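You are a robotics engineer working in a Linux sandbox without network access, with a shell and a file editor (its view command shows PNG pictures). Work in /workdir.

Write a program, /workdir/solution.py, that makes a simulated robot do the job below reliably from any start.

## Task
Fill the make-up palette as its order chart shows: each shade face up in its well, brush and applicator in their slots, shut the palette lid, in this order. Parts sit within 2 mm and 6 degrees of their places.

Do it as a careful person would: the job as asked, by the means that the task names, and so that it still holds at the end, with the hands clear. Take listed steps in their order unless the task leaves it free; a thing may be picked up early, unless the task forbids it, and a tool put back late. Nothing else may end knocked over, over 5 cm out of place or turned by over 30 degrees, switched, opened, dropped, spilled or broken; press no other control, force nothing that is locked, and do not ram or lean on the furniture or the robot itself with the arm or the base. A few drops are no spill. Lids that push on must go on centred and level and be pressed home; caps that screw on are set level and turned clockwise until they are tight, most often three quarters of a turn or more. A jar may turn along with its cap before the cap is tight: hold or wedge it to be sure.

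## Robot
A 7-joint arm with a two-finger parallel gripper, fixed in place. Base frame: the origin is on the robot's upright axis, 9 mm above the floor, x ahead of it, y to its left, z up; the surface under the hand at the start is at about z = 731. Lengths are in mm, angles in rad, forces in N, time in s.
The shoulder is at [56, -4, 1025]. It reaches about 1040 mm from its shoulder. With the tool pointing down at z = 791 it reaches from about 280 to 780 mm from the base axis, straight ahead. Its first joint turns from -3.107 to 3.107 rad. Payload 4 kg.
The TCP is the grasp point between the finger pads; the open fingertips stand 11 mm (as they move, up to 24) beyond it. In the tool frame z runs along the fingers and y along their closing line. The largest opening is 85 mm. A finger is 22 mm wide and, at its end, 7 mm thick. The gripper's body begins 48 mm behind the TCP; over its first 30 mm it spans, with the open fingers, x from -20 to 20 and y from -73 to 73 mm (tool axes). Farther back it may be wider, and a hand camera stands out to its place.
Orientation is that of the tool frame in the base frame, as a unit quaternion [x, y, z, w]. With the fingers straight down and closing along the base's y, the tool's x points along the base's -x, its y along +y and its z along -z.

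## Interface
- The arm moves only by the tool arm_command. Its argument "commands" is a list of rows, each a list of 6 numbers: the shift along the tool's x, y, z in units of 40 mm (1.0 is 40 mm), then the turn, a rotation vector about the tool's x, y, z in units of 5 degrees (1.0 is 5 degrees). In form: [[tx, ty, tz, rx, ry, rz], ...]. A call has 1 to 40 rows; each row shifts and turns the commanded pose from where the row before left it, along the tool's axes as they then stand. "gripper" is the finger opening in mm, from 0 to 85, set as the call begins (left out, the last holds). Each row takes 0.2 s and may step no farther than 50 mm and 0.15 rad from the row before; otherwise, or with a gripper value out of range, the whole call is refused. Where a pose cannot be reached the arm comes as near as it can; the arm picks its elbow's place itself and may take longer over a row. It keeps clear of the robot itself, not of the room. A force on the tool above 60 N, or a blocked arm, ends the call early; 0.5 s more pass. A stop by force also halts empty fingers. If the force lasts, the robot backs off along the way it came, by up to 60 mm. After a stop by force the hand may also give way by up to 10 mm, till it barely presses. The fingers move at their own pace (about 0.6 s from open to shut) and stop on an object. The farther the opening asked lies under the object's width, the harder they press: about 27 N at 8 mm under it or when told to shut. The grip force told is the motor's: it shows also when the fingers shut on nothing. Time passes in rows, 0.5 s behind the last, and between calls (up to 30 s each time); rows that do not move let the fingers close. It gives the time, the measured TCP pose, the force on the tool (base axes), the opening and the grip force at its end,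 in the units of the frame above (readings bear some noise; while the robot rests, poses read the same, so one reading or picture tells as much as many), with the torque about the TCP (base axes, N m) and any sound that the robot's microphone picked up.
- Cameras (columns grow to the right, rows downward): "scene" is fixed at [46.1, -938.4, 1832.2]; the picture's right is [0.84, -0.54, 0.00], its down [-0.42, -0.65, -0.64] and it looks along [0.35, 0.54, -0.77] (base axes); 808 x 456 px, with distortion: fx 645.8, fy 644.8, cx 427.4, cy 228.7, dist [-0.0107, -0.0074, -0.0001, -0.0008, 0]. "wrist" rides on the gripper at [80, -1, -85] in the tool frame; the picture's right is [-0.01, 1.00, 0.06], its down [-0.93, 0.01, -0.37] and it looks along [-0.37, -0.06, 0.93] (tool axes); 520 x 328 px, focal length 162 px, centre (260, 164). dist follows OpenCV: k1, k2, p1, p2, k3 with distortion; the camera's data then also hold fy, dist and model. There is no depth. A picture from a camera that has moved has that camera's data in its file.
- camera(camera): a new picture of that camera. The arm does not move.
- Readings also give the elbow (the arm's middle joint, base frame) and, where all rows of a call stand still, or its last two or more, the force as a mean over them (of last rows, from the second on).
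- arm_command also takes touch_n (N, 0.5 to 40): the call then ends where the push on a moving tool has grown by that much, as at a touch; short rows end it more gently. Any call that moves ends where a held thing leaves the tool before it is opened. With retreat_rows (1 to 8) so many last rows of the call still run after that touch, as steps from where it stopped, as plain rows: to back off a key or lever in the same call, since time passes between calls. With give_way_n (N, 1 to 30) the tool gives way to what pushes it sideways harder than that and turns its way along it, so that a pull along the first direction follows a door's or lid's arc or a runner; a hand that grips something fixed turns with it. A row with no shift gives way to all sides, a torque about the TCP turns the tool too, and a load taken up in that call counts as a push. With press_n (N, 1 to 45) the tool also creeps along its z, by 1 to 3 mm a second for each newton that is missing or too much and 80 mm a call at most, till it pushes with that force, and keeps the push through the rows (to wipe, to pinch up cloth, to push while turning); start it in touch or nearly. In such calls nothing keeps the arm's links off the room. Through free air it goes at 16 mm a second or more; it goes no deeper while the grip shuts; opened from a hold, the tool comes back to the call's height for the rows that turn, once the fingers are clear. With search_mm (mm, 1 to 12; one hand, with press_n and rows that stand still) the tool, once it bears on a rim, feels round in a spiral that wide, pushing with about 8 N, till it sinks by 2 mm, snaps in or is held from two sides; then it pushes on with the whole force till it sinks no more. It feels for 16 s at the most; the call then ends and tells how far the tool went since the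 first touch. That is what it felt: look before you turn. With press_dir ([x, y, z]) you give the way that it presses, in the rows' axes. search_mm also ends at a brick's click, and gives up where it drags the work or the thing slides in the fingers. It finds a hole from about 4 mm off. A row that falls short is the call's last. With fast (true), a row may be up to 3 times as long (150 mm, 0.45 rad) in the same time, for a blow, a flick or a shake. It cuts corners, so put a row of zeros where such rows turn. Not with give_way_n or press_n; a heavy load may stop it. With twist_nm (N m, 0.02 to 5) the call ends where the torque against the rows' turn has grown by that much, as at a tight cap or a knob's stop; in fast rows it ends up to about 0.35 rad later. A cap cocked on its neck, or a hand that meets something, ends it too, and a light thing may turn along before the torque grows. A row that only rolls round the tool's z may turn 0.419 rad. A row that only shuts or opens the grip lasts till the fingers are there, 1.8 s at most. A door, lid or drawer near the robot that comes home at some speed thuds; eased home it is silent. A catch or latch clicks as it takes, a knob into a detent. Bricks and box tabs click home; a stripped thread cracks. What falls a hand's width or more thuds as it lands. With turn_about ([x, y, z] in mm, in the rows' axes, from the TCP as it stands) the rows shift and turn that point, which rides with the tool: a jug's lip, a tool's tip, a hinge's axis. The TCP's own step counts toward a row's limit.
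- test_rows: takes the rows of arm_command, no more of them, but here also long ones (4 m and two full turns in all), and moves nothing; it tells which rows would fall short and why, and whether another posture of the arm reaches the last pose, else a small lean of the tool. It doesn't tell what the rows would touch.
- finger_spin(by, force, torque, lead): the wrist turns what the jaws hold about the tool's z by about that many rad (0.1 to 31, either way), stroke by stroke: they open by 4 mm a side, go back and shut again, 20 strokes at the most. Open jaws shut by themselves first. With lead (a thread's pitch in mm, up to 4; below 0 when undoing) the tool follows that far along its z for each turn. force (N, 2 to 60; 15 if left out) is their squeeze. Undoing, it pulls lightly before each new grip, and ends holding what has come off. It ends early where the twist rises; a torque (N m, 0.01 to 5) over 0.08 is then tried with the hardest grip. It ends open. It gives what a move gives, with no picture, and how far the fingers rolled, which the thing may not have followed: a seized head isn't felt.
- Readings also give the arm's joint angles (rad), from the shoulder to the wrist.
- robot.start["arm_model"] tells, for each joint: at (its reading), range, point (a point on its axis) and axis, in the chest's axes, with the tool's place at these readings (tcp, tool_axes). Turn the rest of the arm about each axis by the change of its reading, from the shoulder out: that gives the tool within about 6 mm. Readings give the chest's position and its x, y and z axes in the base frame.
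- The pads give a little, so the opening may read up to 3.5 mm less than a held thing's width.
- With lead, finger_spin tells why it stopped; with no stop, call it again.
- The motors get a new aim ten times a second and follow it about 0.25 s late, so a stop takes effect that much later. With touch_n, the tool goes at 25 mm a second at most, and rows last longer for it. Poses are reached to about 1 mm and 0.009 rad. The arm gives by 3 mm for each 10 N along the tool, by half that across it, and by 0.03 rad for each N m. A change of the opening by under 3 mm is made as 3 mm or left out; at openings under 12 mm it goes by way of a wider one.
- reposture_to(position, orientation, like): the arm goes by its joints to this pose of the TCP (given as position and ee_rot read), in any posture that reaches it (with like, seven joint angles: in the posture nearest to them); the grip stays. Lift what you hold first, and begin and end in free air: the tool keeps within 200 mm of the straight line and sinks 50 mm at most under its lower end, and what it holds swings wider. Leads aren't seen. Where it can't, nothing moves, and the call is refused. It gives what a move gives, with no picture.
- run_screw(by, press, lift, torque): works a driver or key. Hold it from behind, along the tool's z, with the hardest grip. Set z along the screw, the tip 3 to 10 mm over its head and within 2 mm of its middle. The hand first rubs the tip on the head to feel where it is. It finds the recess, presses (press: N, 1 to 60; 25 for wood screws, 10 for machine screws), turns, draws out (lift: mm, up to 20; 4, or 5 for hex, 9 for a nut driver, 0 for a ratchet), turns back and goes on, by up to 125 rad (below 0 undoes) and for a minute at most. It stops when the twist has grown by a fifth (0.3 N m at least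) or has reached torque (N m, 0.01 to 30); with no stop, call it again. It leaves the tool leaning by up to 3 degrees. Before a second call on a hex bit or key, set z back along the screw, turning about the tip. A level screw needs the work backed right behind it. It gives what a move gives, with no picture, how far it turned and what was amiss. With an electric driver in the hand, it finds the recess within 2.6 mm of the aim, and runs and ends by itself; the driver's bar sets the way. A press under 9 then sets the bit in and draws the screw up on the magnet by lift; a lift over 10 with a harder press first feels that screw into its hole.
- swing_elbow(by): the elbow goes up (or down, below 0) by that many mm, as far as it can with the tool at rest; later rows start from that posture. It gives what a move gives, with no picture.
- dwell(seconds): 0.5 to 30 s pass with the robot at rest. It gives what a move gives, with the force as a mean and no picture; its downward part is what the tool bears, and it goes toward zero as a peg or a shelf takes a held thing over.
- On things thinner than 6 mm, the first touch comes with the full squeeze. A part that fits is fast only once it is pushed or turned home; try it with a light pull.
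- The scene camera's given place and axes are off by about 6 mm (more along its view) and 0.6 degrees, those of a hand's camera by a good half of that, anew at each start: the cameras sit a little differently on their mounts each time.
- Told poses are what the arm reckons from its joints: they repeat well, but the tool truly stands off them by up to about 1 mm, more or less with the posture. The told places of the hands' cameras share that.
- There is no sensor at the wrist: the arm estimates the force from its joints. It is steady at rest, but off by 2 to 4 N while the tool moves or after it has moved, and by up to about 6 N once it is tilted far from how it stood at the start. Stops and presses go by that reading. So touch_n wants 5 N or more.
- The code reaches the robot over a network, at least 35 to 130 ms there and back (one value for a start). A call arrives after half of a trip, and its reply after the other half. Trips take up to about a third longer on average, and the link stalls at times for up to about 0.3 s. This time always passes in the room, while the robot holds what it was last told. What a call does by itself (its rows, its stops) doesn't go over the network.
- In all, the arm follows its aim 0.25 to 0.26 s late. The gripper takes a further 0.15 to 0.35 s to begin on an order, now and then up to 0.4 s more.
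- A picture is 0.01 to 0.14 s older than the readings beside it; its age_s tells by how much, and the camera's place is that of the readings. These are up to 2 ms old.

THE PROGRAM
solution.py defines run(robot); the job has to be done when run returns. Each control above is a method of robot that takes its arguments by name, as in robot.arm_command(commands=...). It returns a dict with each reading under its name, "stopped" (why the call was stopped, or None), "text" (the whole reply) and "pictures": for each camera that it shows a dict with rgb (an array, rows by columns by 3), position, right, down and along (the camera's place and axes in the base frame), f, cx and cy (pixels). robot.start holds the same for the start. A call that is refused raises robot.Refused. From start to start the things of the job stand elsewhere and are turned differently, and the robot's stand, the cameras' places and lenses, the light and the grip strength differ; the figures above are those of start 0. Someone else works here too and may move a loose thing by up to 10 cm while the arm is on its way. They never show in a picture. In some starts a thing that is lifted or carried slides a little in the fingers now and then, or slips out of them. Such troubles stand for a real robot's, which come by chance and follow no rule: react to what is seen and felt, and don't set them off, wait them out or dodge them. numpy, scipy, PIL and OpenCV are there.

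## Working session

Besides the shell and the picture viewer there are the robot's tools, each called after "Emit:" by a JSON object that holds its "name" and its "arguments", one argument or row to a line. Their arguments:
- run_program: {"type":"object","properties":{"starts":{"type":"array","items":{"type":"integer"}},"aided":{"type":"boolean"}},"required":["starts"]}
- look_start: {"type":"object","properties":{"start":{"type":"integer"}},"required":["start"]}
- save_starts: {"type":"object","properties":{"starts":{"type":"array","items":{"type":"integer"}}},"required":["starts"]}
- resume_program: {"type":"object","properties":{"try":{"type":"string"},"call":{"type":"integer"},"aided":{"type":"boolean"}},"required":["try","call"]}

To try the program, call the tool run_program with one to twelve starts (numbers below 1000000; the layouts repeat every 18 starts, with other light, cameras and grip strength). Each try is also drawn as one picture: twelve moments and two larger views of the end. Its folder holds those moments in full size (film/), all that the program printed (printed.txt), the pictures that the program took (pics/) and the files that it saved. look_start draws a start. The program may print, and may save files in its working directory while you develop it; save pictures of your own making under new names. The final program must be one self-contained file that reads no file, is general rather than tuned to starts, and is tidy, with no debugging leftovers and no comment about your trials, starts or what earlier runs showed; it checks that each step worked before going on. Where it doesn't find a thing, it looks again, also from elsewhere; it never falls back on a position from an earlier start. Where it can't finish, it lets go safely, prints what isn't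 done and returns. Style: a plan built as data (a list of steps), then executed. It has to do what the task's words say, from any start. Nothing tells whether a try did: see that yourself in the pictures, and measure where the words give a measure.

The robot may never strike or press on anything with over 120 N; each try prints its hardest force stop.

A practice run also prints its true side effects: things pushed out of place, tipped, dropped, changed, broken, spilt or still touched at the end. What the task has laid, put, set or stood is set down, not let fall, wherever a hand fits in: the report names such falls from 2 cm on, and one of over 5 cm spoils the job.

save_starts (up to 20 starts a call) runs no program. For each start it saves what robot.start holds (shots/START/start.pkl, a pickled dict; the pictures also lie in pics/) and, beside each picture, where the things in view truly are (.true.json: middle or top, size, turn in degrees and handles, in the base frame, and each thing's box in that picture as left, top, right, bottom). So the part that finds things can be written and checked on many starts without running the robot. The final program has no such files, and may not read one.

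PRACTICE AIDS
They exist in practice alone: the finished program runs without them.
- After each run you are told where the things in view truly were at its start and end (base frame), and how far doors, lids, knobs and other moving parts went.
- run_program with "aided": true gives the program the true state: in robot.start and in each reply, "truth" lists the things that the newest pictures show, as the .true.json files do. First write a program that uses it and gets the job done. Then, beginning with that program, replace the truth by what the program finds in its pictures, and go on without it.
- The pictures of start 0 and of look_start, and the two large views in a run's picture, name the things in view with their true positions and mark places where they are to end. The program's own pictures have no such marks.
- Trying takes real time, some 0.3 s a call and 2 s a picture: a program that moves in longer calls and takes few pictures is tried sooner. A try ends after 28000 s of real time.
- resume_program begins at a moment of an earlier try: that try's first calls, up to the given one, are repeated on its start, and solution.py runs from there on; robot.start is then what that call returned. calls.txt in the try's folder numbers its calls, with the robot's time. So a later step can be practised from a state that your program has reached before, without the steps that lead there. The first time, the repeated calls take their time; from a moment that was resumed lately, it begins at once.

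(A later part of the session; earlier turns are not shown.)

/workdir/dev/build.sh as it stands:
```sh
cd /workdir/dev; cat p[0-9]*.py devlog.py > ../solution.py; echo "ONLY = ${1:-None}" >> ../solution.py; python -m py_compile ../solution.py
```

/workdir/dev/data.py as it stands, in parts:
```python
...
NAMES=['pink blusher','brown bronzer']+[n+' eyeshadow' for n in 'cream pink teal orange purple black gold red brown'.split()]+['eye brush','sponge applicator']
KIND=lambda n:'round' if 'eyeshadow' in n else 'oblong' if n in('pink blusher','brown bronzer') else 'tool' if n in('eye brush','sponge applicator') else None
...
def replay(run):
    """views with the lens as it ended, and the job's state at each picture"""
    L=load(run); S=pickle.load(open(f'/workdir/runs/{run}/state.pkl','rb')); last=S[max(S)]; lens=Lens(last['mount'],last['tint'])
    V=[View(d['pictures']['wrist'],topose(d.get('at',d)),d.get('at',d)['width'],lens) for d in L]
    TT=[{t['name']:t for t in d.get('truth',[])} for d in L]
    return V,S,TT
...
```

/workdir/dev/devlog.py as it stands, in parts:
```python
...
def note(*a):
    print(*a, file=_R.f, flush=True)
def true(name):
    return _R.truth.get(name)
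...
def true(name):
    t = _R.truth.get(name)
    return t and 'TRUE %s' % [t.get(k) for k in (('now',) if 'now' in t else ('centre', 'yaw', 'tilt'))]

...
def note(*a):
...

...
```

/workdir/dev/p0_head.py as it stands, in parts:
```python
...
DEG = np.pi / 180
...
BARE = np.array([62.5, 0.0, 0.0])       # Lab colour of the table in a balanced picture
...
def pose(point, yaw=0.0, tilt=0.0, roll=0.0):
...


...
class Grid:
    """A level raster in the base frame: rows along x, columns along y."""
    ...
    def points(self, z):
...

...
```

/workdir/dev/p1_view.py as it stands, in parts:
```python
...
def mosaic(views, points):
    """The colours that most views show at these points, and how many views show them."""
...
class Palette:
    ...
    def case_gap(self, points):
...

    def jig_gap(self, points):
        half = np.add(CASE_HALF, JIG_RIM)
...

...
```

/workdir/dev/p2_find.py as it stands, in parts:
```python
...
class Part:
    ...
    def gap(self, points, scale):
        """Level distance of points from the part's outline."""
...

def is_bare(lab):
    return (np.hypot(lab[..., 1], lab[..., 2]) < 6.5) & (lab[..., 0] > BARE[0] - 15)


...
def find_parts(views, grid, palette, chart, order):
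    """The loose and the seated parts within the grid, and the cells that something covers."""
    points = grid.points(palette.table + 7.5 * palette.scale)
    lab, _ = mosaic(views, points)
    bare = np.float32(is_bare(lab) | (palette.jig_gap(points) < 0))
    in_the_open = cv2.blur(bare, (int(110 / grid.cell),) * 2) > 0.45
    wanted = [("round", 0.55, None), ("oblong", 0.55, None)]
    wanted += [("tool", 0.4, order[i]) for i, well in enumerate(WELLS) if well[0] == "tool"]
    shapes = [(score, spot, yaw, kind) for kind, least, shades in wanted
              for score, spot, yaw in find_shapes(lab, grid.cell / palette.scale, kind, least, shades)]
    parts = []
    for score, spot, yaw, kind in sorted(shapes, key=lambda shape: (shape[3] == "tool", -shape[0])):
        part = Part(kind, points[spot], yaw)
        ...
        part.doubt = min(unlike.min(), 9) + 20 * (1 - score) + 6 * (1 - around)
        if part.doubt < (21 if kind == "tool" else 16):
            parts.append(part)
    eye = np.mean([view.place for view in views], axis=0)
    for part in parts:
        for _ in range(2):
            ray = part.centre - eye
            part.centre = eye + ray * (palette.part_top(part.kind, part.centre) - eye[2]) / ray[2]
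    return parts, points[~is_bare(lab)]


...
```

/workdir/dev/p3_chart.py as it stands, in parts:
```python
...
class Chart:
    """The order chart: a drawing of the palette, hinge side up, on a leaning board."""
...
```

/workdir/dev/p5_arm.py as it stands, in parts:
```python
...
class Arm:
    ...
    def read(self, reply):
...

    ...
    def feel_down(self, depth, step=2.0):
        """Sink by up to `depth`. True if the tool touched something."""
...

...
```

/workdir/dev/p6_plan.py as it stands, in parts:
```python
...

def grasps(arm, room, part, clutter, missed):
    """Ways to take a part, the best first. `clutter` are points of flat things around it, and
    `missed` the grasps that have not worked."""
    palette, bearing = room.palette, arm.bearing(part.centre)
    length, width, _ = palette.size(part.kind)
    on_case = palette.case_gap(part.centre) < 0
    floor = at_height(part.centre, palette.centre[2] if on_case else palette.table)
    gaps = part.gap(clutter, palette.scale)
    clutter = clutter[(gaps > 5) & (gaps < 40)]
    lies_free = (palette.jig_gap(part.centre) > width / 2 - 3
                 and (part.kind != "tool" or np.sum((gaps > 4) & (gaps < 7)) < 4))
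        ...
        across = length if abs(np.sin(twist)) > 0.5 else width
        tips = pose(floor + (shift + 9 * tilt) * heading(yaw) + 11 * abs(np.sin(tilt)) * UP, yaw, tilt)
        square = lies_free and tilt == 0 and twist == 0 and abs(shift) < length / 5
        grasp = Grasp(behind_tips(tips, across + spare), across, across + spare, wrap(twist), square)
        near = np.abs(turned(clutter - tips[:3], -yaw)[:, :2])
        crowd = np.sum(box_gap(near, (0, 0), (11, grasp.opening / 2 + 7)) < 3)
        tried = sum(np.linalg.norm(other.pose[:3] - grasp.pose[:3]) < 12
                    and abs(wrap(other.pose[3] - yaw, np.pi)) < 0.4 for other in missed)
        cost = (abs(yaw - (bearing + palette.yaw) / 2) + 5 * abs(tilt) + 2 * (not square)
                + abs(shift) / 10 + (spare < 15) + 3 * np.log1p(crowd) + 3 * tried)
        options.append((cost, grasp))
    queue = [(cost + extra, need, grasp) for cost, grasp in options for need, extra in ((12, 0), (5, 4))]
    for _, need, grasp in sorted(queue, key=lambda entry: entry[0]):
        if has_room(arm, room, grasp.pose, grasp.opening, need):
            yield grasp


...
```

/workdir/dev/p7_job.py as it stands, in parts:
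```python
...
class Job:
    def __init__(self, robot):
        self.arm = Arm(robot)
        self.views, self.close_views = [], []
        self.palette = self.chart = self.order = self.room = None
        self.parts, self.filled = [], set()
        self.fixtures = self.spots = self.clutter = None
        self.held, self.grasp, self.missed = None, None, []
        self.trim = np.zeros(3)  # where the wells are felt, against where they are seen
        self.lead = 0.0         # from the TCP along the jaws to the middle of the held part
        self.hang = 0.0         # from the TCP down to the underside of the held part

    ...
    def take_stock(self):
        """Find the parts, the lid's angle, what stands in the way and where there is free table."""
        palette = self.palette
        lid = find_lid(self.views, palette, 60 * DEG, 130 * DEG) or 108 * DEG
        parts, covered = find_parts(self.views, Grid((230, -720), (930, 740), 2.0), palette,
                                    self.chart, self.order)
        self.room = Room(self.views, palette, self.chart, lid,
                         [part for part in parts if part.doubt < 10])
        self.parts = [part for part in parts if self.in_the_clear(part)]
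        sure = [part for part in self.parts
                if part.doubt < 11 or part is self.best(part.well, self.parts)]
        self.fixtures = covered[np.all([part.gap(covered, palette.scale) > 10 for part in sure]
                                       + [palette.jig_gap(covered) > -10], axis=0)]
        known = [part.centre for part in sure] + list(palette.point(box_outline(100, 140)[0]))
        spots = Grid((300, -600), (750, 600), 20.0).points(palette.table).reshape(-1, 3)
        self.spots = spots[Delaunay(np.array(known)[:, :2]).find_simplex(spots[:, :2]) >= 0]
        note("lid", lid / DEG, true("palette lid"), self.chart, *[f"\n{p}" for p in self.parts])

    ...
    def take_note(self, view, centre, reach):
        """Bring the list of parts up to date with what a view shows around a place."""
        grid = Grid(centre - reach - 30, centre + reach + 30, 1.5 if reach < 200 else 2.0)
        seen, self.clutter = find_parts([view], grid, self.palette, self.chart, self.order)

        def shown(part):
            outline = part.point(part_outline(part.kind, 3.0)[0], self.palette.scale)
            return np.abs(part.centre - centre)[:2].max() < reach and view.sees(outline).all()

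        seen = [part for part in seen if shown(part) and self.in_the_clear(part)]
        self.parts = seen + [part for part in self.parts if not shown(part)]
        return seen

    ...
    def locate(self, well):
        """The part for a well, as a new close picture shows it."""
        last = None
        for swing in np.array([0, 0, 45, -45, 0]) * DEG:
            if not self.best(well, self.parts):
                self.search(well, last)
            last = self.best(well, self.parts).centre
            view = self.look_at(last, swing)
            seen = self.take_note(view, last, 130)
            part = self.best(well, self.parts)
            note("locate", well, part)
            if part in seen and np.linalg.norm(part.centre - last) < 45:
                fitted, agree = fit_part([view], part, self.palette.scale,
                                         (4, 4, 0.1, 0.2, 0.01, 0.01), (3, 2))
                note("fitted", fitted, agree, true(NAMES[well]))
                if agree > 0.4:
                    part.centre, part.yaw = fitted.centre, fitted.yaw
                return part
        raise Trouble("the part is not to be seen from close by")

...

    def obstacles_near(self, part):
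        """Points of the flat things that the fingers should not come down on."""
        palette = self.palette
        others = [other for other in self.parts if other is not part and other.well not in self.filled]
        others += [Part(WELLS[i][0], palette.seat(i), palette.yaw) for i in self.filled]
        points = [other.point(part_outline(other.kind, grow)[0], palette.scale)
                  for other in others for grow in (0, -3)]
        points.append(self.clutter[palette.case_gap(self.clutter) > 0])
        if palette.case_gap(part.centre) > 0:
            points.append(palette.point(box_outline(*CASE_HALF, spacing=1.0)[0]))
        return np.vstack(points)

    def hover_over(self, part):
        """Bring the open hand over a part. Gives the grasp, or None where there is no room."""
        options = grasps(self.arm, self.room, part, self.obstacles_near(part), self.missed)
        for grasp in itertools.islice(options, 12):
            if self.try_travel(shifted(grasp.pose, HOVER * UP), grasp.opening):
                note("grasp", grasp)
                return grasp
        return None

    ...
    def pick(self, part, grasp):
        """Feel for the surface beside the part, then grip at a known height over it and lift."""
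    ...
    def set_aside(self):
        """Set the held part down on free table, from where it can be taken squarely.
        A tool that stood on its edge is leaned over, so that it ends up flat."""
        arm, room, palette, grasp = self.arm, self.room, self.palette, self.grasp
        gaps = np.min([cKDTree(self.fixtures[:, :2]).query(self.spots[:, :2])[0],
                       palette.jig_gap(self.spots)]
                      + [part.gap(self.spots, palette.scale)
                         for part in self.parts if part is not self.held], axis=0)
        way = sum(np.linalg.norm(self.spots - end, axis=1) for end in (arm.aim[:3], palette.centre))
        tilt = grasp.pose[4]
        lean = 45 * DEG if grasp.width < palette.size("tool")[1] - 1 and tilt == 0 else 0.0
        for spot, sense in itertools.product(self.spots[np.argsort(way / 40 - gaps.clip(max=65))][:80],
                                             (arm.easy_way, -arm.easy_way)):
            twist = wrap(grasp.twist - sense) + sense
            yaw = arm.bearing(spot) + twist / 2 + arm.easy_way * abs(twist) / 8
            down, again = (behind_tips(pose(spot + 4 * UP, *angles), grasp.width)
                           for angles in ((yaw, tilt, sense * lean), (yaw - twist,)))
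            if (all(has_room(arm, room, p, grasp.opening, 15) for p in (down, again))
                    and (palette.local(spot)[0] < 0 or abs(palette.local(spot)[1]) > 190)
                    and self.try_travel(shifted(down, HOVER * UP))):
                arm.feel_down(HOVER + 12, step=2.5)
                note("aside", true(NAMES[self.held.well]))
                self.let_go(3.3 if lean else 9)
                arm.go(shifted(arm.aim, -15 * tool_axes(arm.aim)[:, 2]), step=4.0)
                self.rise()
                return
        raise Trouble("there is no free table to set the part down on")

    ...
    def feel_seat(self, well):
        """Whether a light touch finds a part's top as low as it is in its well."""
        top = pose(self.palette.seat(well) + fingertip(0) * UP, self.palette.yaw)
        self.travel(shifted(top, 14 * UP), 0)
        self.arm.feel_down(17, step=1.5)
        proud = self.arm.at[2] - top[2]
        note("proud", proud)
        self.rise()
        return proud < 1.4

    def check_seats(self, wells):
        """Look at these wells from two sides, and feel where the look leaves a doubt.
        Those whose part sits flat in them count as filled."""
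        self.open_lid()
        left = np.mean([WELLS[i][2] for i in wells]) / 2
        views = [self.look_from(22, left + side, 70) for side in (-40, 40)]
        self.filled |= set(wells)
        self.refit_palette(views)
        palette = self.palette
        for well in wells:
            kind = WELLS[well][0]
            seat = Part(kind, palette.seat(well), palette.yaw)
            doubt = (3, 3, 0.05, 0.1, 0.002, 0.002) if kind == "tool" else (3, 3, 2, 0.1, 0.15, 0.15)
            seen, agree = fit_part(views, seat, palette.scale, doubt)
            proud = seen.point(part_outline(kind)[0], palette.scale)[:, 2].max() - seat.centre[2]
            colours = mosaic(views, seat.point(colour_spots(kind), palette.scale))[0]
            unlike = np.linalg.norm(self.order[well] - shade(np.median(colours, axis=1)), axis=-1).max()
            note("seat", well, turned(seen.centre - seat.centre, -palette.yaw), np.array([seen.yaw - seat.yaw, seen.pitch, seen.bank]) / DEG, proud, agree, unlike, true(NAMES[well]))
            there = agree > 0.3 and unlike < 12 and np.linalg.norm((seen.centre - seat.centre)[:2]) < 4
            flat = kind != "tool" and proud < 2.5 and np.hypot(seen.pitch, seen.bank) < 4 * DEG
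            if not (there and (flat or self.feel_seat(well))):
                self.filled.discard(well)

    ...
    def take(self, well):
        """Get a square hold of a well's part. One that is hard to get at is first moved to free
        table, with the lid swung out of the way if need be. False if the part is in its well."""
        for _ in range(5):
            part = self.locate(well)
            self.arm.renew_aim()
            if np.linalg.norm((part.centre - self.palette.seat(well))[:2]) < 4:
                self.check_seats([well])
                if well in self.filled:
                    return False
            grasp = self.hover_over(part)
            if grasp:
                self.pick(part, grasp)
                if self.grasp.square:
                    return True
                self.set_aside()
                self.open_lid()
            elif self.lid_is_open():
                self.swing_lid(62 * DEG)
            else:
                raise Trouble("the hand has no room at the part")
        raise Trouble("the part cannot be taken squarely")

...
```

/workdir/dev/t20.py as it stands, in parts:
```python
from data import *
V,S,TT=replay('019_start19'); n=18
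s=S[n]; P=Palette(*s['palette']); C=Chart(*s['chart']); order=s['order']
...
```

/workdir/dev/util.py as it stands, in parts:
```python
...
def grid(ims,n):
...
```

```bash
cd /workdir/dev && cat > t21.py <<'E'
from data import *
import re
# lightness of non-bare neutral cells near parts in close views: fixtures vs. shadows
for run in ['019_start19','019_start23','019_start25','019_start27','019_start32','019_start33','018_start13','018_start30','018_start8']:
    V,S,TT=replay(run)
    txt=open(f'/workdir/runs/{run}/dev.txt').read()
    ns=[(int(a),int(w)) for a,w in re.findall(r'picture (\d+)\nlocate (\d+) P',txt)]
    n0=ns[0][0]; s=S[n0]; P=Palette(*s['palette']); C=Chart(*s['chart']); order=s['order']
    G=Grid((230,-720),(930,740),2.0); pts=G.points(P.table+7.5*P.scale)
    lab,_=mosaic(V[1:n0],pts); cov=pts[~is_bare(lab)]; tree=cKDTree(cov[:,:2])
    A=[];B=[];cnt=[]
    for n,w in ns[-14:]:
        t=next((T[NAMES[w]] for T in TT[n::-1] if NAMES[w] in T),None)
        c=np.array(t['centre']); g=Grid(c-60,c+60,1.5).points(P.table+7.5*P.scale)
        l,_=mosaic([V[n]],g); nb=~is_bare(l)&(np.hypot(l[...,1],l[...,2])<6.5)
        parts=[Part(KIND(k),np.array(T['centre']),np.radians(T['yaw']+90)) for k,T in TT[n].items() if KIND(k)]
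        far=np.min([p.gap(g,P.scale) for p in parts],axis=0)>5
        d=tree.query(g[...,:2])[0]
        A+=list(l[nb&far&(d<3)][:,0]); B+=list(l[nb&far&(d>6)][:,0]); cnt.append(int((nb&far&(d>6)).sum()))
    print(run,'fix',len(A),np.percentile(A,[5,50,95]) if A else '','other',len(B),np.percentile(B,[1,5,50]) if B else '',cnt)
E
python t21.py
```

```text
019_start19 fix 286 [31.38 37.87 47.11] other 84 [40.67 42.39 46.27] [0, 0, 0, 0, 0, 9, 0, 7, 0, 0, 44, 24, 0, 0]
019_start23 fix 5 [46.07 46.8  47.42] other 508 [37.26 38.91 45.25] [0, 0, 27, 235, 243, 0, 0, 0, 0, 0, 0, 3, 0, 0]
019_start25 fix 191 [42.07 45.3  47.37] other 171 [40.16 41.9  45.35] [0, 0, 58, 1, 0, 0, 0, 0, 52, 60, 0, 0, 0, 0]
019_start27 fix 151 [33.56 45.28 47.42] other 14 [29.61 30.82 40.28] [0, 0, 0, 0, 0, 3, 11, 0, 0, 0, 0, 0, 0, 0]
019_start32 fix 220 [30.22 36.26 45.47] other 313 [41.13 42.03 46.06] [1, 0, 0, 5, 150, 7, 0, 0, 81, 0, 5, 64, 0, 0]
019_start33 fix 1275 [23.43 36.39 46.18] other 41 [39.05 40.48 44.95] [0, 2, 36, 0, 0, 0, 3, 0, 0, 0, 0, 0, 0, 0]
018_start13 fix 99 [34.73 42.97 46.92] other 2 [45.39 45.41 45.62] [0, 0, 2, 0]
018_start30 fix 69 [37.42 43.37 47.16] other 8 [41.33 41.67 45.24] [0, 8, 0]
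018_start8 fix 527 [17.56 30.63 46.44] other 26 [42.51 42.95 45.27] [0, 26, 0, 0]
```

```bash
cd /workdir/dev && python - <<'E'
import re
def sub(f,a,b,n=1):
    s=open(f).read(); assert s.count(a)==n,(f,a,s.count(a)); open(f,'w').write(s.replace(a,b))
sub('p2_find.py','''def is_bare(lab):
    return (np.hypot(lab[..., 1], lab[..., 2]) < 6.5) & (lab[..., 0] > BARE[0] - 15)
''','''def is_bare(lab, shadow=15):
    """Whether a colour is the table's, darker by `shadow` at the most."""
    return (np.hypot(lab[..., 1], lab[..., 2]) < 6.5) & (lab[..., 0] > BARE[0] - shadow)


def top_view(views, grid, palette):
    """The grid's points at the height of the loose parts' tops, and the colours there."""
    points = grid.points(palette.table + 7.5 * palette.scale)
    return points, mosaic(views, points)[0]
''')
sub('p2_find.py','''    """The loose and the seated parts within the grid, and the cells that something covers."""
    points = grid.points(palette.table + 7.5 * palette.scale)
    lab, _ = mosaic(views, points)
''','''    """The loose and the seated parts within the grid."""
    points, lab = top_view(views, grid, palette)
''')
sub('p2_find.py','    return parts, points[~is_bare(lab)]','    return parts')
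f='p7_job.py'
sub(f,'''        self.fixtures = self.spots = self.clutter = None
''','''        self.fixtures, self.spots, self.used_spots = None, None, []
''')
sub(f,'''        parts, covered = find_parts(self.views, Grid((230, -720), (930, 740), 2.0), palette,
                                    self.chart, self.order)
''','''        grid = Grid((230, -720), (930, 740), 2.0)
        parts = find_parts(self.views, grid, palette, self.chart, self.order)
''')
sub(f,'''        self.fixtures = covered[np.all([part.gap(covered, palette.scale) > 10 for part in sure]
                                       + [palette.jig_gap(covered) > -10], axis=0)]
''','''        points, lab = top_view(self.views, grid, palette)
        fixed = np.all([part.gap(points, palette.scale) > 10 for part in sure]
                       + [palette.jig_gap(points) > -10, ~is_bare(lab)], axis=0)
        self.fixtures = cKDTree(grid.xy[fixed])
''')
sub(f,'seen, self.clutter = find_parts(','seen = find_parts(')
sub(f,'''        """The part for a well, as a new close picture shows it."""''','''        """The part for a well, and a new close view that shows it."""''')
sub(f,'''fitted.centre, fitted.yaw
                return part
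''','''fitted.centre, fitted.yaw
                return part, view
''')
sub(f,'def obstacles_near(self, part):','def obstacles_near(self, part, view):')
sub(f,'''        points.append(self.clutter[palette.case_gap(self.clutter) > 0])
''','''        cells, lab = top_view([view], Grid(part.centre - 70, part.centre + 70, 1.5), palette)
        # Away from what the survey showed, a dim patch is the hand's own shadow.
        shadow = np.where(self.fixtures.query(cells[..., :2])[0] < 12, 15, 26)
        points.append(cells[~is_bare(lab, shadow) & (palette.case_gap(cells) > 0)])
''')
sub(f,'''    def hover_over(self, part):
        """Bring the open hand over a part. Gives the grasp, or None where there is no room."""
        options = grasps(self.arm, self.room, part, self.obstacles_near(part), self.missed)
''','''    def hover_over(self, options):
        """Bring the open hand over the first grasp that it can get to. Gives that, or None."""
''')
sub(f,'[cKDTree(self.fixtures[:, :2]).query(self.spots[:, :2])[0],\n                       palette.jig_gap(self.spots)]','[self.fixtures.query(self.spots[:, :2])[0], palette.jig_gap(self.spots)]')
sub(f,'''        tilt = grasp.pose[4]
''','''        worn = sum(np.linalg.norm(self.spots - spot, axis=1) < 45 for spot in self.used_spots)
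        cost = way / 40 + 12 * worn - gaps.clip(max=65)
        tilt = grasp.pose[4]
''')
sub(f,'self.spots[np.argsort(way / 40 - gaps.clip(max=65))][:80]','self.spots[np.argsort(cost)[:80]]')
sub(f,'''                note("aside", true(NAMES[self.held.well]))
''','''                note("aside", true(NAMES[self.held.well]))
                self.used_spots.append(spot)
''')
sub(f,'''        self.arm.feel_down(17, step=1.5)
        proud''','''        touched = self.arm.feel_down(17, step=1.5)
        proud''')
sub(f,'return proud < 1.4','return touched and abs(proud) < 1.4')
sub(f,'''            flat = kind != "tool" and proud < 2.5 and np.hypot(seen.pitch, seen.bank) < 4 * DEG
            if not (there and (flat or self.feel_seat(well))):''','''            plain = (kind != "tool" and unlike < 6.5 and -1.5 < proud < 2.5
                     and np.hypot(seen.pitch, seen.bank) < 4 * DEG)
            if not (there and (plain or self.feel_seat(well))):''')
sub(f,'''        for _ in range(5):
            part = self.locate(well)
''','''        for attempt in range(5):
            part, view = self.locate(well)
''')
sub(f,'''            grasp = self.hover_over(part)
            if grasp:
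                self.pick(part, grasp)
                if self.grasp.square:
''','''            grasp = self.hover_over(grasps(self.arm, self.room, part, self.obstacles_near(part, view),
                                           self.missed, detour=2 + 3 * attempt))
            if grasp:
                self.pick(part, grasp)
                if self.grasp.square:
                    self.used_spots = []
''')
f='p6_plan.py'
sub(f,'''def grasps(arm, room, part, clutter, missed):
    """Ways to take a part, the best first. `clutter` are points of flat things around it, and
    `missed` the grasps that have not worked."""''','''def grasps(arm, room, part, clutter, missed, detour):
    """Ways to take a part, the best first. `clutter` are points of flat things around it,
    `missed` the grasps that have not worked, and `detour` is the cost of having to grip anew."""''')
sub(f,'2 * (not square)','detour * (not square)')
E
grep -n "touched\|row 1[0-9]" /dev/null; grep -B3 "^proud" /workdir/runs/019_start2*/dev.txt | grep touch_n | awk '{print $NF, $(NF-7), $(NF-8)}' | sort | uniq -c; grep -h -B1 "^proud" /workdir/runs/019_start2*/dev.txt | head -6 | cut -c1-170; bash build.sh
```

```text
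      1 -0.7 w 781.8]
      1 -0.8 w 774.6]
      2 -0.8 w 774.7]
      1 -0.8 w 779.8]
      1 -0.9 w 774.6]
      1 -0.9 w 779.8]
      1 -0.9 w 779.9]
      1 0.2 w 774.5]
      1 0.3 w 774.4]
      1 0.3 w 774.5]
      5 b 13: row
   #423 arm_ 13 {'touch_n': 6} t 612.3 [558.9, 102.1, 781.9] w 0.0 F [0.8, 0.1, 1.9] q7 -0.8 in row 13: the force on the tool changed b  
proud 0.02
--
   #451 arm_ 13 {'touch_n': 6} t 652.6 [615.4, 205.0, 779.9] w 0.0 F [-1.7, 1.2, 2.7] q7 -0.8 in row 13: the force on the tool changed b  
proud 0.01
--
```

```bash
cd /workdir/dev && python - <<'E'
def sub(f,a,b,n=1):
    s=open(f).read(); assert s.count(a)==n,(f,a,s.count(a)); open(f,'w').write(s.replace(a,b))
f='p7_job.py'
sub(f,'''        touched = self.arm.feel_down(17, step=1.5)
        proud''','''        self.arm.feel_down(17, step=1.5)
        proud''')
sub(f,'return touched and abs(proud) < 1.4','return abs(proud) < 1.4')
E
bash build.sh; grep -h -B1 "^latch" /workdir/runs/019_*/dev.txt | cut -c1-150 | grep -v '^--' | head -20
```

```text
   #1168 arm_ 15 {'touch_n': 6} t 1826.1 [492.6, 262.6, 791.6] w 0.0 F [0.8, 2.4, 0.1] q7 -1.1 in row 13: the force on the tool changed b  
latch 14 0.0 TRUE [-0.0]
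   #511 arm_ 15 {'touch_n': 6} t 760.0 [540.4, 124.1, 786.4] w 0.0 F [0.6, 1.2, 1.9] q7 -0.8 in row 14: the force on the tool changed b  
latch 14 -0.06 TRUE [-0.0]
   #521 arm_ 18 {'touch_n': 6} t 815.0 [534.1, 58.2, 786.0] w 0.0 F [1.2, 0.8, 0.8] q7 -0.8 in row 14: the force on the tool changed b  
latch 14 5.03 TRUE [2.6]
   #525 arm_ 18 {'touch_n': 6} t 823.5 [533.6, 58.4, 785.9] w 0.0 F [0.6, 1.5, 1.5] q7 -0.8 in row 14: the force on the tool changed b  
latch 26 4.93 TRUE [2.6]
   #529 arm_ 15 {'touch_n': 6} t 832.1 [533.6, 58.5, 780.8] w 0.0 F [3.0, 0.9, 0.8] q7 -0.8 in row 14: the force on the tool changed b  
latch 36 -0.17 TRUE [-0.0]
   #525 arm_ 18 {'touch_n': 6} t 748.8 [545.3, 48.8, 787.0] w 0.0 F [0.9, -0.5, -1.0] q7 0.5 in row 14: the force on the tool changed b  
latch 14 5.41 TRUE [2.5]
   #529 arm_ 15 {'touch_n': 6} t 756.7 [545.6, 49.1, 781.3] w 0.0 F [1.2, 1.2, -0.5] q7 0.6 in row 13: the force on the tool changed b  
latch 26 -0.29 TRUE [-0.0]
   #460 arm_ 15 {'touch_n': 6} t 675.5 [532.6, 42.0, 792.5] w 0.0 F [0.1, 0.9, 1.9] q7 -0.7 in row 13: the force on the tool changed b  
latch 14 -0.12 TRUE [-0.0]
   #444 arm_ 18 {'touch_n': 6} t 644.9 [558.9, 158.0, 785.6] w 0.0 F [0.4, -1.3, 1.8] q7 0.4 in row 13: the force on the tool changed b  
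latch 14 5.54 TRUE [2.5]
   #448 arm_ 15 {'touch_n': 6} t 652.9 [558.9, 157.6, 780.0] w 0.0 F [0.4, -1.0, 2.3] q7 0.4 in row 14: the force on the tool changed b  
latch 26 -0.06 TRUE [-0.0]
```

Emit:
{"name": "run_program", "arguments": {
  "starts": [19,36,40,42,44,48,49,43],
  "aided": true
}}

```text
start 19: the program ran to its end; ended at 764 s after 508 calls; force stops 0; side effects: none; picture: runs/020_start19/film.png
truly, at the start (base frame, mm): cream eyeshadow middle [435.0, 209.0, 748.0], turned 53.0 degrees; gold eyeshadow middle [447.0, 43.0, 748.0], turned -162.0 degrees; orange eyeshadow middle [684.0, 382.0, 748.0], turned 87.0 degrees; pink eyeshadow middle [669.0, 108.0, 748.0], turned -42.0 degrees; red eyeshadow middle [474.0, 478.0, 748.0], turned -130.0 degrees; purple eyeshadow middle [633.0, 571.0, 748.0], turned -144.0 degrees; teal eyeshadow middle [763.0, -20.0, 748.0], turned -98.0 degrees; brown eyeshadow middle [540.0, 492.0, 748.0], turned 123.0 degrees; black eyeshadow middle [355.0, 581.0, 748.0], turned 64.0 degrees; pink blusher middle [476.0, 555.0, 748.0], turned -46.0 degrees; brown bronzer middle [338.0, 221.0, 748.0], turned 102.0 degrees; eye brush middle [483.0, -3.0, 747.0], turned -118.0 degrees; sponge applicator middle [673.0, -29.0, 747.0], turned -103.0 degrees; palette lid middle [644.0, 266.0, 818.0], turned to 112.3 degrees (shut 0.0, open 125.0); blue eyeshadow middle [546.0, 101.0, 748.0], turned -68.0 degrees; palette case middle [548.0, 265.0, 754.0], turned -89.0 degrees
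truly, at the end (base frame, mm): cream eyeshadow middle [584.0, 314.0, 759.0], turned 38.0 degrees; gold eyeshadow middle [584.0, 277.0, 759.0], turned -161.0 degrees; orange eyeshadow middle [585.0, 240.0, 759.0], turned 140.0 degrees; pink eyeshadow middle [547.0, 313.0, 759.0], turned -80.0 degrees; red eyeshadow middle [548.0, 276.0, 759.0], turned -159.0 degrees; purple eyeshadow middle [548.0, 240.0, 759.0], turned -167.0 degrees; teal eyeshadow middle [511.0, 313.0, 759.0], turned -153.0 degrees; brown eyeshadow middle [511.0, 276.0, 759.0], turned 93.0 degrees; black eyeshadow middle [512.0, 239.0, 759.0], turned 36.0 degrees; pink blusher middle [577.0, 198.0, 759.0], turned -90.0 degrees; brown bronzer middle [520.0, 196.0, 759.0], turned 91.0 degrees; eye brush middle [576.0, 346.0, 758.0], turned -90.0 degrees; sponge applicator middle [519.0, 345.0, 758.0], turned -90.0 degrees; palette lid middle [547.0, 264.0, 766.0], turned to -0.0 degrees (shut 0.0, open 125.0); palette case middle [548.0, 264.0, 754.0], turned -89.0 degrees; blue eyeshadow middle [546.0, 101.0, 748.0], turned -68.0 degrees
truly, parts that move: palette lid turns from 0 (shut) to 125 (open) degrees: 112.3 at the start, -0 to 114.4 on the way, -0 at the end
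trouble (2,) the fingers did not close on the part
trouble (4,) a finger came down on something beside the part
The palette is filled and shut.

start 36: the program ran to its end; ended at 689 s after 472 calls; force stops 0; side effects: none; picture: runs/020_start36/film.png
truly, at the start (base frame, mm): cream eyeshadow middle [379.0, -517.0, 736.0], turned 161.0 degrees; gold eyeshadow middle [348.0, 133.0, 736.0], turned -135.0 degrees; orange eyeshadow middle [582.0, 133.0, 736.0], turned -139.0 degrees; pink eyeshadow middle [730.0, -10.0, 736.0], turned 176.0 degrees; red eyeshadow middle [377.0, -113.0, 736.0], turned 16.0 degrees; purple eyeshadow middle [404.0, -225.0, 736.0], turned -78.0 degrees; teal eyeshadow middle [740.0, -310.0, 736.0], turned -3.0 degrees; brown eyeshadow middle [387.0, -18.0, 736.0], turned 45.0 degrees; black eyeshadow middle [323.0, -249.0, 736.0], turned -61.0 degrees; pink blusher middle [762.0, 161.0, 736.0], turned 119.0 degrees; brown bronzer middle [722.0, 99.0, 736.0], turned 39.0 degrees; eye brush middle [604.0, -434.0, 734.0], turned -75.0 degrees; sponge applicator middle [505.0, -515.0, 737.0], turned -103.0 degrees; palette lid middle [637.0, -169.0, 807.0], turned to 111.3 degrees (shut 0.0, open 125.0); palette case middle [541.0, -163.0, 741.0], turned -94.0 degrees; green eyeshadow middle [631.0, 8.0, 736.0], turned -74.0 degrees
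truly, at the end (base frame, mm): cream eyeshadow middle [581.0, -116.0, 747.0], turned -174.0 degrees; gold eyeshadow middle [579.0, -152.0, 747.0], turned -155.0 degrees; orange eyeshadow middle [576.0, -189.0, 747.0], turned -142.0 degrees; pink eyeshadow middle [544.0, -113.0, 747.0], turned -112.0 degrees; red eyeshadow middle [542.0, -150.0, 747.0], turned 25.0 degrees; purple eyeshadow middle [539.0, -187.0, 747.0], turned -65.0 degrees; teal eyeshadow middle [507.0, -111.0, 747.0], turned -44.0 degrees; brown eyeshadow middle [505.0, -148.0, 747.0], turned 42.0 degrees; black eyeshadow middle [502.0, -185.0, 747.0], turned -34.0 degrees; pink blusher middle [565.0, -232.0, 747.0], turned 86.0 degrees; brown bronzer middle [508.0, -228.0, 747.0], turned 86.0 degrees; eye brush middle [576.0, -83.0, 746.0], turned -94.0 degrees; sponge applicator middle [517.0, -78.0, 746.0], turned -94.0 degrees; palette lid middle [540.0, -163.0, 754.0], turned to -0.0 degrees (shut 0.0, open 125.0); palette case middle [541.0, -163.0, 741.0], turned -94.0 degrees; blue eyeshadow middle [453.0, -340.0, 736.0], turned -86.0 degrees
truly, parts that move: palette lid turns from 0 (shut) to 125 (open) degrees: 111.3 at the start, -0 to 117.6 on the way, -0 at the end
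trouble (4,) stopped in row 5: the held thing left the tool; th
The palette is filled and shut.

start 40: the program ran to its end; ended at 831 s after 571 calls; force stops 0; side effects: none; picture: runs/020_start40/film.png
truly, at the start (base frame, mm): cream eyeshadow middle [739.0, -112.0, 739.0], turned 132.0 degrees; gold eyeshadow middle [328.0, 214.0, 739.0], turned 146.0 degrees; orange eyeshadow middle [621.0, 457.0, 739.0], turned -88.0 degrees; pink eyeshadow middle [765.0, 118.0, 739.0], turned -125.0 degrees; red eyeshadow middle [474.0, 396.0, 739.0], turned -157.0 degrees; purple eyeshadow middle [504.0, 156.0, 739.0], turned -18.0 degrees; teal eyeshadow middle [430.0, 496.0, 739.0], turned -57.0 degrees; brown eyeshadow middle [562.0, 90.0, 739.0], turned -150.0 degrees; black eyeshadow middle [521.0, 341.0, 739.0], turned 131.0 degrees; pink blusher middle [461.0, 632.0, 739.0], turned 134.0 degrees; brown bronzer middle [517.0, 571.0, 739.0], turned 139.0 degrees; eye brush middle [712.0, -3.0, 738.0], turned -36.0 degrees; sponge applicator middle [764.0, -11.0, 738.0], turned -73.0 degrees; palette lid middle [719.0, 308.0, 804.0], turned to 118.1 degrees (shut 0.0, open 125.0)
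truly, at the end (base frame, mm): cream eyeshadow middle [641.0, 302.0, 749.0], turned 161.0 degrees; gold eyeshadow middle [664.0, 275.0, 749.0], turned 131.0 degrees; orange eyeshadow middle [688.0, 248.0, 749.0], turned -96.0 degrees; pink eyeshadow middle [614.0, 278.0, 749.0], turned -114.0 degrees; red eyeshadow middle [638.0, 251.0, 749.0], turned -162.0 degrees; purple eyeshadow middle [661.0, 225.0, 749.0], turned -38.0 degrees; teal eyeshadow middle [587.0, 254.0, 749.0], turned -59.0 degrees; brown eyeshadow middle [611.0, 228.0, 749.0], turned -138.0 degrees; black eyeshadow middle [635.0, 201.0, 749.0], turned 126.0 degrees; pink blusher middle [709.0, 212.0, 749.0], turned 132.0 degrees; brown bronzer middle [668.0, 176.0, 749.0], turned 131.0 degrees; eye brush middle [614.0, 320.0, 748.0], turned -49.0 degrees; sponge applicator middle [572.0, 283.0, 748.0], turned -49.0 degrees; palette lid middle [645.0, 241.0, 756.0], turned to -0.0 degrees (shut 0.0, open 125.0); palette case middle [646.0, 242.0, 744.0], turned -49.0 degrees; blue eyeshadow middle [656.0, 85.0, 739.0], turned -70.0 degrees
truly, parts that move: palette lid turns from 0 (shut) to 125 (open) degrees: 118.1 at the start, -0 to 122.8 on the way, -0 at the end
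trouble (6,) a finger came down on something beside the part
trouble (8,) the part does not go into its well
trouble (12,) the part is not to be seen
trouble (12,) the fingers did not close on the part
The palette is filled and shut.

start 42: the program ran to its end; ended at 699 s after 469 calls; force stops 0; side effects: none; picture: runs/020_start42/film.png
truly, at the start (base frame, mm): cream eyeshadow middle [529.0, -96.0, 751.0], turned 165.0 degrees; gold eyeshadow middle [634.0, 462.0, 751.0], turned -128.0 degrees; orange eyeshadow middle [750.0, 463.0, 751.0], turned 2.0 degrees; pink eyeshadow middle [634.0, 245.0, 751.0], turned -3.0 degrees; red eyeshadow middle [553.0, 326.0, 751.0], turned 170.0 degrees; purple eyeshadow middle [535.0, 274.0, 751.0], turned 105.0 degrees; teal eyeshadow middle [425.0, -261.0, 751.0], turned -31.0 degrees; brown eyeshadow middle [471.0, 365.0, 751.0], turned -160.0 degrees; black eyeshadow middle [479.0, 281.0, 751.0], turned 101.0 degrees; pink blusher middle [750.0, -83.0, 751.0], turned 161.0 degrees; brown bronzer middle [440.0, -85.0, 751.0], turned -55.0 degrees; eye brush middle [686.0, -78.0, 750.0], turned -78.0 degrees; sponge applicator middle [476.0, -129.0, 750.0], turned -94.0 degrees; palette lid middle [661.0, 101.0, 813.0], turned to 114.1 degrees (shut 0.0, open 125.0); blue eyeshadow middle [474.0, -28.0, 751.0], turned -84.0 degrees; palette case middle [574.0, 105.0, 756.0], turned -92.0 degrees
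truly, at the end (base frame, mm): cream eyeshadow middle [609.0, 147.0, 761.0], turned 163.0 degrees; gold eyeshadow middle [608.0, 114.0, 761.0], turned -126.0 degrees; orange eyeshadow middle [607.0, 81.0, 761.0], turned 6.0 degrees; pink eyeshadow middle [576.0, 148.0, 761.0], turned -79.0 degrees; red eyeshadow middle [575.0, 115.0, 761.0], turned 152.0 degrees; purple eyeshadow middle [574.0, 82.0, 761.0], turned 88.0 degrees; teal eyeshadow middle [543.0, 149.0, 761.0], turned -18.0 degrees; brown eyeshadow middle [542.0, 116.0, 761.0], turned -176.0 degrees; black eyeshadow middle [541.0, 84.0, 761.0], turned 83.0 degrees; pink blusher middle [598.0, 43.0, 761.0], turned 89.0 degrees; brown bronzer middle [547.0, 45.0, 761.0], turned -92.0 degrees; eye brush middle [603.0, 176.0, 760.0], turned -92.0 degrees; sponge applicator middle [551.0, 178.0, 760.0], turned -92.0 degrees; palette lid middle [574.0, 104.0, 767.0], turned to -0.0 degrees (shut 0.0, open 125.0); palette case middle [575.0, 104.0, 756.0], turned -92.0 degrees; blue eyeshadow middle [474.0, -28.0, 751.0], turned -84.0 degrees
truly, parts that move: palette lid turns from 0 (shut) to 125 (open) degrees: 114.1 at the start, -0 to 115.2 on the way, -0 at the end
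trouble (1,) the fingers did not close on the part
The palette is filled and shut.

start 44: the program ran to its end; ended at 617 s after 417 calls; force stops 0; side effects: none; picture: runs/020_start44/film.png
truly, at the start (base frame, mm): cream eyeshadow middle [719.0, 215.0, 744.0], turned 119.0 degrees; gold eyeshadow middle [518.0, 206.0, 744.0], turned -116.0 degrees; orange eyeshadow middle [456.0, -196.0, 744.0], turned 60.0 degrees; pink eyeshadow middle [393.0, -293.0, 744.0], turned 99.0 degrees; red eyeshadow middle [604.0, -185.0, 744.0], turned -169.0 degrees; purple eyeshadow middle [473.0, -280.0, 744.0], turned 53.0 degrees; teal eyeshadow middle [647.0, 283.0, 744.0], turned 102.0 degrees; brown eyeshadow middle [444.0, 102.0, 744.0], turned 61.0 degrees; black eyeshadow middle [405.0, 288.0, 744.0], turned -87.0 degrees; pink blusher middle [622.0, 157.0, 744.0], turned 106.0 degrees; brown bronzer middle [573.0, 228.0, 744.0], turned -149.0 degrees; eye brush middle [548.0, -247.0, 745.0], turned -46.0 degrees; sponge applicator middle [588.0, -364.0, 743.0], turned -76.0 degrees; palette lid middle [690.0, -1.0, 807.0], turned to 125.0 degrees (shut 0.0, open 125.0); blue eyeshadow middle [477.0, -137.0, 744.0], turned -68.0 degrees
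truly, at the end (base frame, mm): cream eyeshadow middle [621.0, 54.0, 755.0], turned 114.0 degrees; gold eyeshadow middle [618.0, 16.0, 755.0], turned -129.0 degrees; orange eyeshadow middle [615.0, -21.0, 755.0], turned 76.0 degrees; pink eyeshadow middle [584.0, 57.0, 755.0], turned 124.0 degrees; red eyeshadow middle [581.0, 19.0, 755.0], turned -159.0 degrees; purple eyeshadow middle [578.0, -18.0, 755.0], turned 66.0 degrees; teal eyeshadow middle [546.0, 60.0, 755.0], turned 83.0 degrees; brown eyeshadow middle [543.0, 22.0, 755.0], turned 51.0 degrees; black eyeshadow middle [540.0, -15.0, 755.0], turned -112.0 degrees; pink blusher middle [603.0, -64.0, 755.0], turned 86.0 degrees; brown bronzer middle [546.0, -60.0, 755.0], turned -94.0 degrees; eye brush middle [616.0, 87.0, 754.0], turned -94.0 degrees; sponge applicator middle [557.0, 91.0, 754.0], turned -94.0 degrees; palette lid middle [579.0, 7.0, 762.0], turned to -0.0 degrees (shut 0.0, open 125.0); palette case middle [580.0, 7.0, 750.0], turned -94.0 degrees; blue eyeshadow middle [477.0, -137.0, 744.0], turned -68.0 degrees
truly, parts that move: palette lid turns from 0 (shut) to 125 (open) degrees: 125 at the start, -0 to 125 on the way, -0 at the end
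The palette is filled and shut.

start 48: the program ran to its end; ended at 924 s after 610 calls; force stops 0; side effects: none; picture: runs/020_start48/film.png
truly, at the start (base frame, mm): cream eyeshadow middle [484.0, -52.0, 739.0], turned -40.0 degrees; gold eyeshadow middle [460.0, 381.0, 739.0], turned -96.0 degrees; orange eyeshadow middle [660.0, 394.0, 739.0], turned 79.0 degrees; pink eyeshadow middle [440.0, 318.0, 739.0], turned -121.0 degrees; red eyeshadow middle [405.0, 476.0, 739.0], turned -8.0 degrees; purple eyeshadow middle [386.0, -41.0, 739.0], turned -51.0 degrees; teal eyeshadow middle [549.0, 568.0, 739.0], turned -128.0 degrees; brown eyeshadow middle [335.0, -110.0, 739.0], turned 26.0 degrees; black eyeshadow middle [642.0, 331.0, 739.0], turned -94.0 degrees; pink blusher middle [775.0, 45.0, 739.0], turned -40.0 degrees; brown bronzer middle [695.0, 469.0, 739.0], turned -118.0 degrees; eye brush middle [606.0, 1.0, 738.0], turned -98.0 degrees; sponge applicator middle [574.0, -133.0, 747.0], turned -92.0 degrees; palette lid middle [651.0, 201.0, 800.0], turned to 125.0 degrees (shut 0.0, open 125.0); palette case middle [543.0, 199.0, 744.0], turned -89.0 degrees; green eyeshadow middle [601.0, 395.0, 739.0], turned -47.0 degrees
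truly, at the end (base frame, mm): cream eyeshadow middle [578.0, 247.0, 750.0], turned -41.0 degrees; gold eyeshadow middle [579.0, 211.0, 750.0], turned -110.0 degrees; orange eyeshadow middle [580.0, 175.0, 750.0], turned 64.0 degrees; pink eyeshadow middle [543.0, 247.0, 750.0], turned -119.0 degrees; red eyeshadow middle [543.0, 211.0, 750.0], turned -44.0 degrees; purple eyeshadow middle [543.0, 174.0, 750.0], turned -29.0 degrees; teal eyeshadow middle [506.0, 246.0, 750.0], turned -143.0 degrees; brown eyeshadow middle [507.0, 210.0, 750.0], turned 43.0 degrees; black eyeshadow middle [507.0, 173.0, 750.0], turned 2.0 degrees; pink blusher middle [572.0, 132.0, 750.0], turned -89.0 degrees; brown bronzer middle [516.0, 131.0, 750.0], turned -89.0 degrees; eye brush middle [571.0, 279.0, 749.0], turned -90.0 degrees; sponge applicator middle [513.0, 278.0, 749.0], turned -89.0 degrees; palette lid middle [542.0, 198.0, 756.0], turned to -0.0 degrees (shut 0.0, open 125.0); palette case middle [543.0, 198.0, 744.0], turned -89.0 degrees; blue eyeshadow middle [512.0, 11.0, 739.0], turned -80.0 degrees
truly, parts that move: palette lid turns from 0 (shut) to 125 (open) degrees: 125 at the start, -0 to 125 on the way, -0 at the end
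trouble (6,) the part does not go into its well
trouble (12,) the hand has no room at the part
The palette is filled and shut.

start 49: the program ran to its end; ended at 731 s after 497 calls; force stops 0; side effects: none; picture: runs/020_start49/film.png
truly, at the start (base frame, mm): cream eyeshadow middle [496.0, 149.0, 737.0], turned 148.0 degrees; gold eyeshadow middle [588.0, 480.0, 737.0], turned 22.0 degrees; orange eyeshadow middle [801.0, -33.0, 737.0], turned 20.0 degrees; pink eyeshadow middle [729.0, -43.0, 737.0], turned -13.0 degrees; red eyeshadow middle [419.0, 250.0, 737.0], turned -38.0 degrees; purple eyeshadow middle [621.0, -29.0, 737.0], turned -59.0 degrees; teal eyeshadow middle [728.0, 429.0, 737.0], turned 125.0 degrees; brown eyeshadow middle [502.0, 225.0, 737.0], turned 72.0 degrees; black eyeshadow middle [599.0, 368.0, 737.0], turned 171.0 degrees; pink blusher middle [405.0, 81.0, 737.0], turned 66.0 degrees; brown bronzer middle [608.0, 534.0, 737.0], turned -111.0 degrees; eye brush middle [656.0, -107.0, 743.0], turned -49.0 degrees; sponge applicator middle [636.0, -196.0, 736.0], turned -81.0 degrees; palette lid middle [697.0, 173.0, 803.0], turned to 112.2 degrees (shut 0.0, open 125.0); blue eyeshadow middle [530.0, 10.0, 737.0], turned -139.0 degrees; palette case middle [607.0, 167.0, 742.0], turned -86.0 degrees
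truly, at the end (base frame, mm): cream eyeshadow middle [639.0, 215.0, 747.0], turned 138.0 degrees; gold eyeshadow middle [641.0, 181.0, 747.0], turned -3.0 degrees; orange eyeshadow middle [643.0, 146.0, 747.0], turned 24.0 degrees; pink eyeshadow middle [604.0, 213.0, 747.0], turned -7.0 degrees; red eyeshadow middle [607.0, 178.0, 747.0], turned -52.0 degrees; purple eyeshadow middle [609.0, 144.0, 747.0], turned -53.0 degrees; teal eyeshadow middle [570.0, 210.0, 747.0], turned 136.0 degrees; brown eyeshadow middle [573.0, 176.0, 747.0], turned 62.0 degrees; black eyeshadow middle [575.0, 142.0, 747.0], turned 160.0 degrees; pink blusher middle [638.0, 105.0, 747.0], turned 94.0 degrees; brown bronzer middle [585.0, 102.0, 747.0], turned -86.0 degrees; eye brush middle [629.0, 245.0, 746.0], turned -86.0 degrees; sponge applicator middle [575.0, 241.0, 746.0], turned -86.0 degrees; palette lid middle [607.0, 166.0, 754.0], turned to -0.0 degrees (shut 0.0, open 125.0); palette case middle [608.0, 166.0, 742.0], turned -86.0 degrees; blue eyeshadow middle [530.0, 10.0, 737.0], turned -139.0 degrees
truly, parts that move: palette lid turns from 0 (shut) to 125 (open) degrees: 112.2 at the start, -0 to 113.8 on the way, -0 at the end
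trouble (1,) the fingers did not close on the part
The palette is filled and shut.

start 43: the program ran to its end; ended at 771 s after 509 calls; force stops 1, the hardest at 60 N; side effects: none; picture: runs/020_start43/film.png
truly, at the start (base frame, mm): cream eyeshadow middle [427.0, 49.0, 739.0], turned -83.0 degrees; gold eyeshadow middle [761.0, 306.0, 739.0], turned -86.0 degrees; orange eyeshadow middle [783.0, 219.0, 739.0], turned -83.0 degrees; pink eyeshadow middle [342.0, 195.0, 739.0], turned -83.0 degrees; red eyeshadow middle [781.0, 146.0, 739.0], turned 59.0 degrees; purple eyeshadow middle [680.0, -142.0, 739.0], turned -161.0 degrees; teal eyeshadow middle [439.0, -33.0, 739.0], turned -126.0 degrees; brown eyeshadow middle [553.0, -183.0, 739.0], turned 60.0 degrees; black eyeshadow middle [608.0, 356.0, 739.0], turned 144.0 degrees; pink blusher middle [730.0, 103.0, 739.0], turned -128.0 degrees; brown bronzer middle [751.0, -114.0, 739.0], turned -168.0 degrees; eye brush middle [447.0, -156.0, 738.0], turned -131.0 degrees; sponge applicator middle [700.0, -240.0, 738.0], turned -60.0 degrees; palette lid middle [674.0, 56.0, 800.0], turned to 116.6 degrees (shut 0.0, open 125.0); palette case middle [584.0, 58.0, 744.0], turned -91.0 degrees; blue eyeshadow middle [586.0, -132.0, 739.0], turned -71.0 degrees
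truly, at the end (base frame, mm): cream eyeshadow middle [617.0, 101.0, 749.0], turned -84.0 degrees; gold eyeshadow middle [616.0, 68.0, 749.0], turned -92.0 degrees; orange eyeshadow middle [615.0, 35.0, 749.0], turned -74.0 degrees; pink eyeshadow middle [584.0, 101.0, 749.0], turned -100.0 degrees; red eyeshadow middle [583.0, 69.0, 749.0], turned 67.0 degrees; purple eyeshadow middle [582.0, 36.0, 749.0], turned -162.0 degrees; teal eyeshadow middle [551.0, 102.0, 749.0], turned -128.0 degrees; brown eyeshadow middle [551.0, 69.0, 749.0], turned 76.0 degrees; black eyeshadow middle [549.0, 36.0, 749.0], turned 129.0 degrees; pink blusher middle [607.0, -3.0, 749.0], turned -91.0 degrees; brown bronzer middle [556.0, -3.0, 749.0], turned 89.0 degrees; eye brush middle [610.0, 130.0, 748.0], turned -91.0 degrees; sponge applicator middle [558.0, 131.0, 748.0], turned -92.0 degrees; palette lid middle [582.0, 57.0, 755.0], turned to -0.0 degrees (shut 0.0, open 125.0); palette case middle [583.0, 57.0, 744.0], turned -91.0 degrees; blue eyeshadow middle [586.0, -132.0, 739.0], turned -71.0 degrees
truly, parts that move: palette lid turns from 0 (shut) to 125 (open) degrees: 116.6 at the start, -0 to 117.3 on the way, -0 at the end
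The palette is filled and shut.
```

```bash
cd /workdir && grep -n -i "force" runs/020_start43/dev.txt | grep -v "changed" | cut -c1-220 | head; grep -n -i "60\b" runs/020_start43/calls.txt | head -3 | cut -c1-200; tail -3 runs/020_start43/calls.txt | cut -c1-200; tail -22 runs/020_start43/dev.txt | cut -c1-200
```

```text
406:   #231 arm_ 1 {'gripper': 29.8} t 354.5 [615.1, 36.4, 775.4] w 29.9 F [-0.4, -0.9, -0.2] q7 0.6 in row 1: the force on the tool passed its  {'stops so far': '1, the hardest at 60 N'}
60:60 105.1 s arm_command
160:160 254.1 s arm_command
164:164 260.5 s arm_command
506 765.9 s reposture_to
507 769.2 s arm_command
508 770.8 s arm_command
   #494 arm_ 3 {} t 734.5 [635.5, 13.5, 931.5] w 38.0 F [0.1, -1.0, 0.0] q7 -0.9   {'stops so far': '1, the hardest at 60 N'}
   #495 picture 95
lid 113.0 TRUE [112.8]
route [[672.0, 13.0, 900.0]]
   #496 arm_ 3 {} t 735.8 [671.9, 13.3, 900.5] w 38.0 F [-1.2, -0.4, 0.8] q7 -0.9   {'stops so far': '1, the hardest at 60 N'}
   #497 arm_ 11 {'touch_n': 7} t 738.6 [680.3, 12.4, 861.6] w 38.0 F [-0.2, 0.1, 1.6] q7 -0.9   {'stops so far': '1, the hardest at 60 N'}
   #498 arm_ 36 {'touch_n': 25} t 747.2 [530.4, 15.0, 785.8] w 38.0 F [-1.6, -0.5, 1.0] q7 0.2   {'stops so far': '1, the hardest at 60 N'}
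   #499 arm_ 11 {} t 750.0 [516.1, 15.9, 786.7] w 38.0 F [-1.4, -1.2, 0.7] q7 0.2   {'stops so far': '1, the hardest at 60 N'}
   #500 arm_ 5 {} t 751.6 [517.1, 15.2, 832.6] w 38.0 F [-1.7, -0.4, 1.0] q7 0.1   {'stops so far': '1, the hardest at 60 N'}
lowered TRUE [3.4]
STEP press the lid shut
   #501 arm_ 1 {'gripper': 0.0} t 753.0 [516.8, 15.4, 832.3] w 0.0 F [-1.8, -0.9, 1.3] q7 0.1   {'stops so far': '1, the hardest at 60 N'}
route [[534.0, 59.0, 806.0]]
   #502 arm_ 16 {} t 756.8 [532.7, 58.3, 806.4] w 0.0 F [-1.0, -0.4, 1.4] q7 0.6   {'stops so far': '1, the hardest at 60 N'}
   #503 arm_ 21 {'touch_n': 6} t 761.1 [533.1, 58.2, 785.5] w 0.0 F [-1.1, 0.4, 4.4] q7 0.6 in row 19: the force on the tool changed b  {'stops so far': '1, the hardest at 60 N'}
   #504 arm_ 10 {'press_n': 14} t 763.7 [532.7, 57.9, 780.9] w 0.0 F [-5.2, -0.6, 13.9] q7 0.6   {'heard': 'click', 'stops so far': '1, the hardest at 60 N'}
   #505 arm_ 4 {} t 765.1 [532.8, 58.3, 796.0] w 0.0 F [-0.9, 0.1, 0.6] q7 0.6   {'stops so far': '1, the hardest at 60 N'}
   #506 repo 0 {} t 765.9 [533.9, 58.4, 796.7] w 0.0 F [-1.3, 0.1, 0.8] q7 0.6   {'stops so far': '1, the hardest at 60 N'}
   #507 arm_ 15 {'touch_n': 6} t 769.2 [534.1, 58.8, 780.9] w 0.0 F [-0.7, 0.4, 1.8] q7 0.6 in row 14: the force on the tool changed b  {'stops so far': '1, the hardest at 60 N'}
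latch 14 -0.06 TRUE [-0.0]
STEP move the hand clear
   #508 arm_ 5 {} t 770.8 [533.5, 59.0, 941.0] w 0.0 F [-1.5, 0.1, 0.3] q7 0.5   {'stops so far': '1, the hardest at 60 N'}
```

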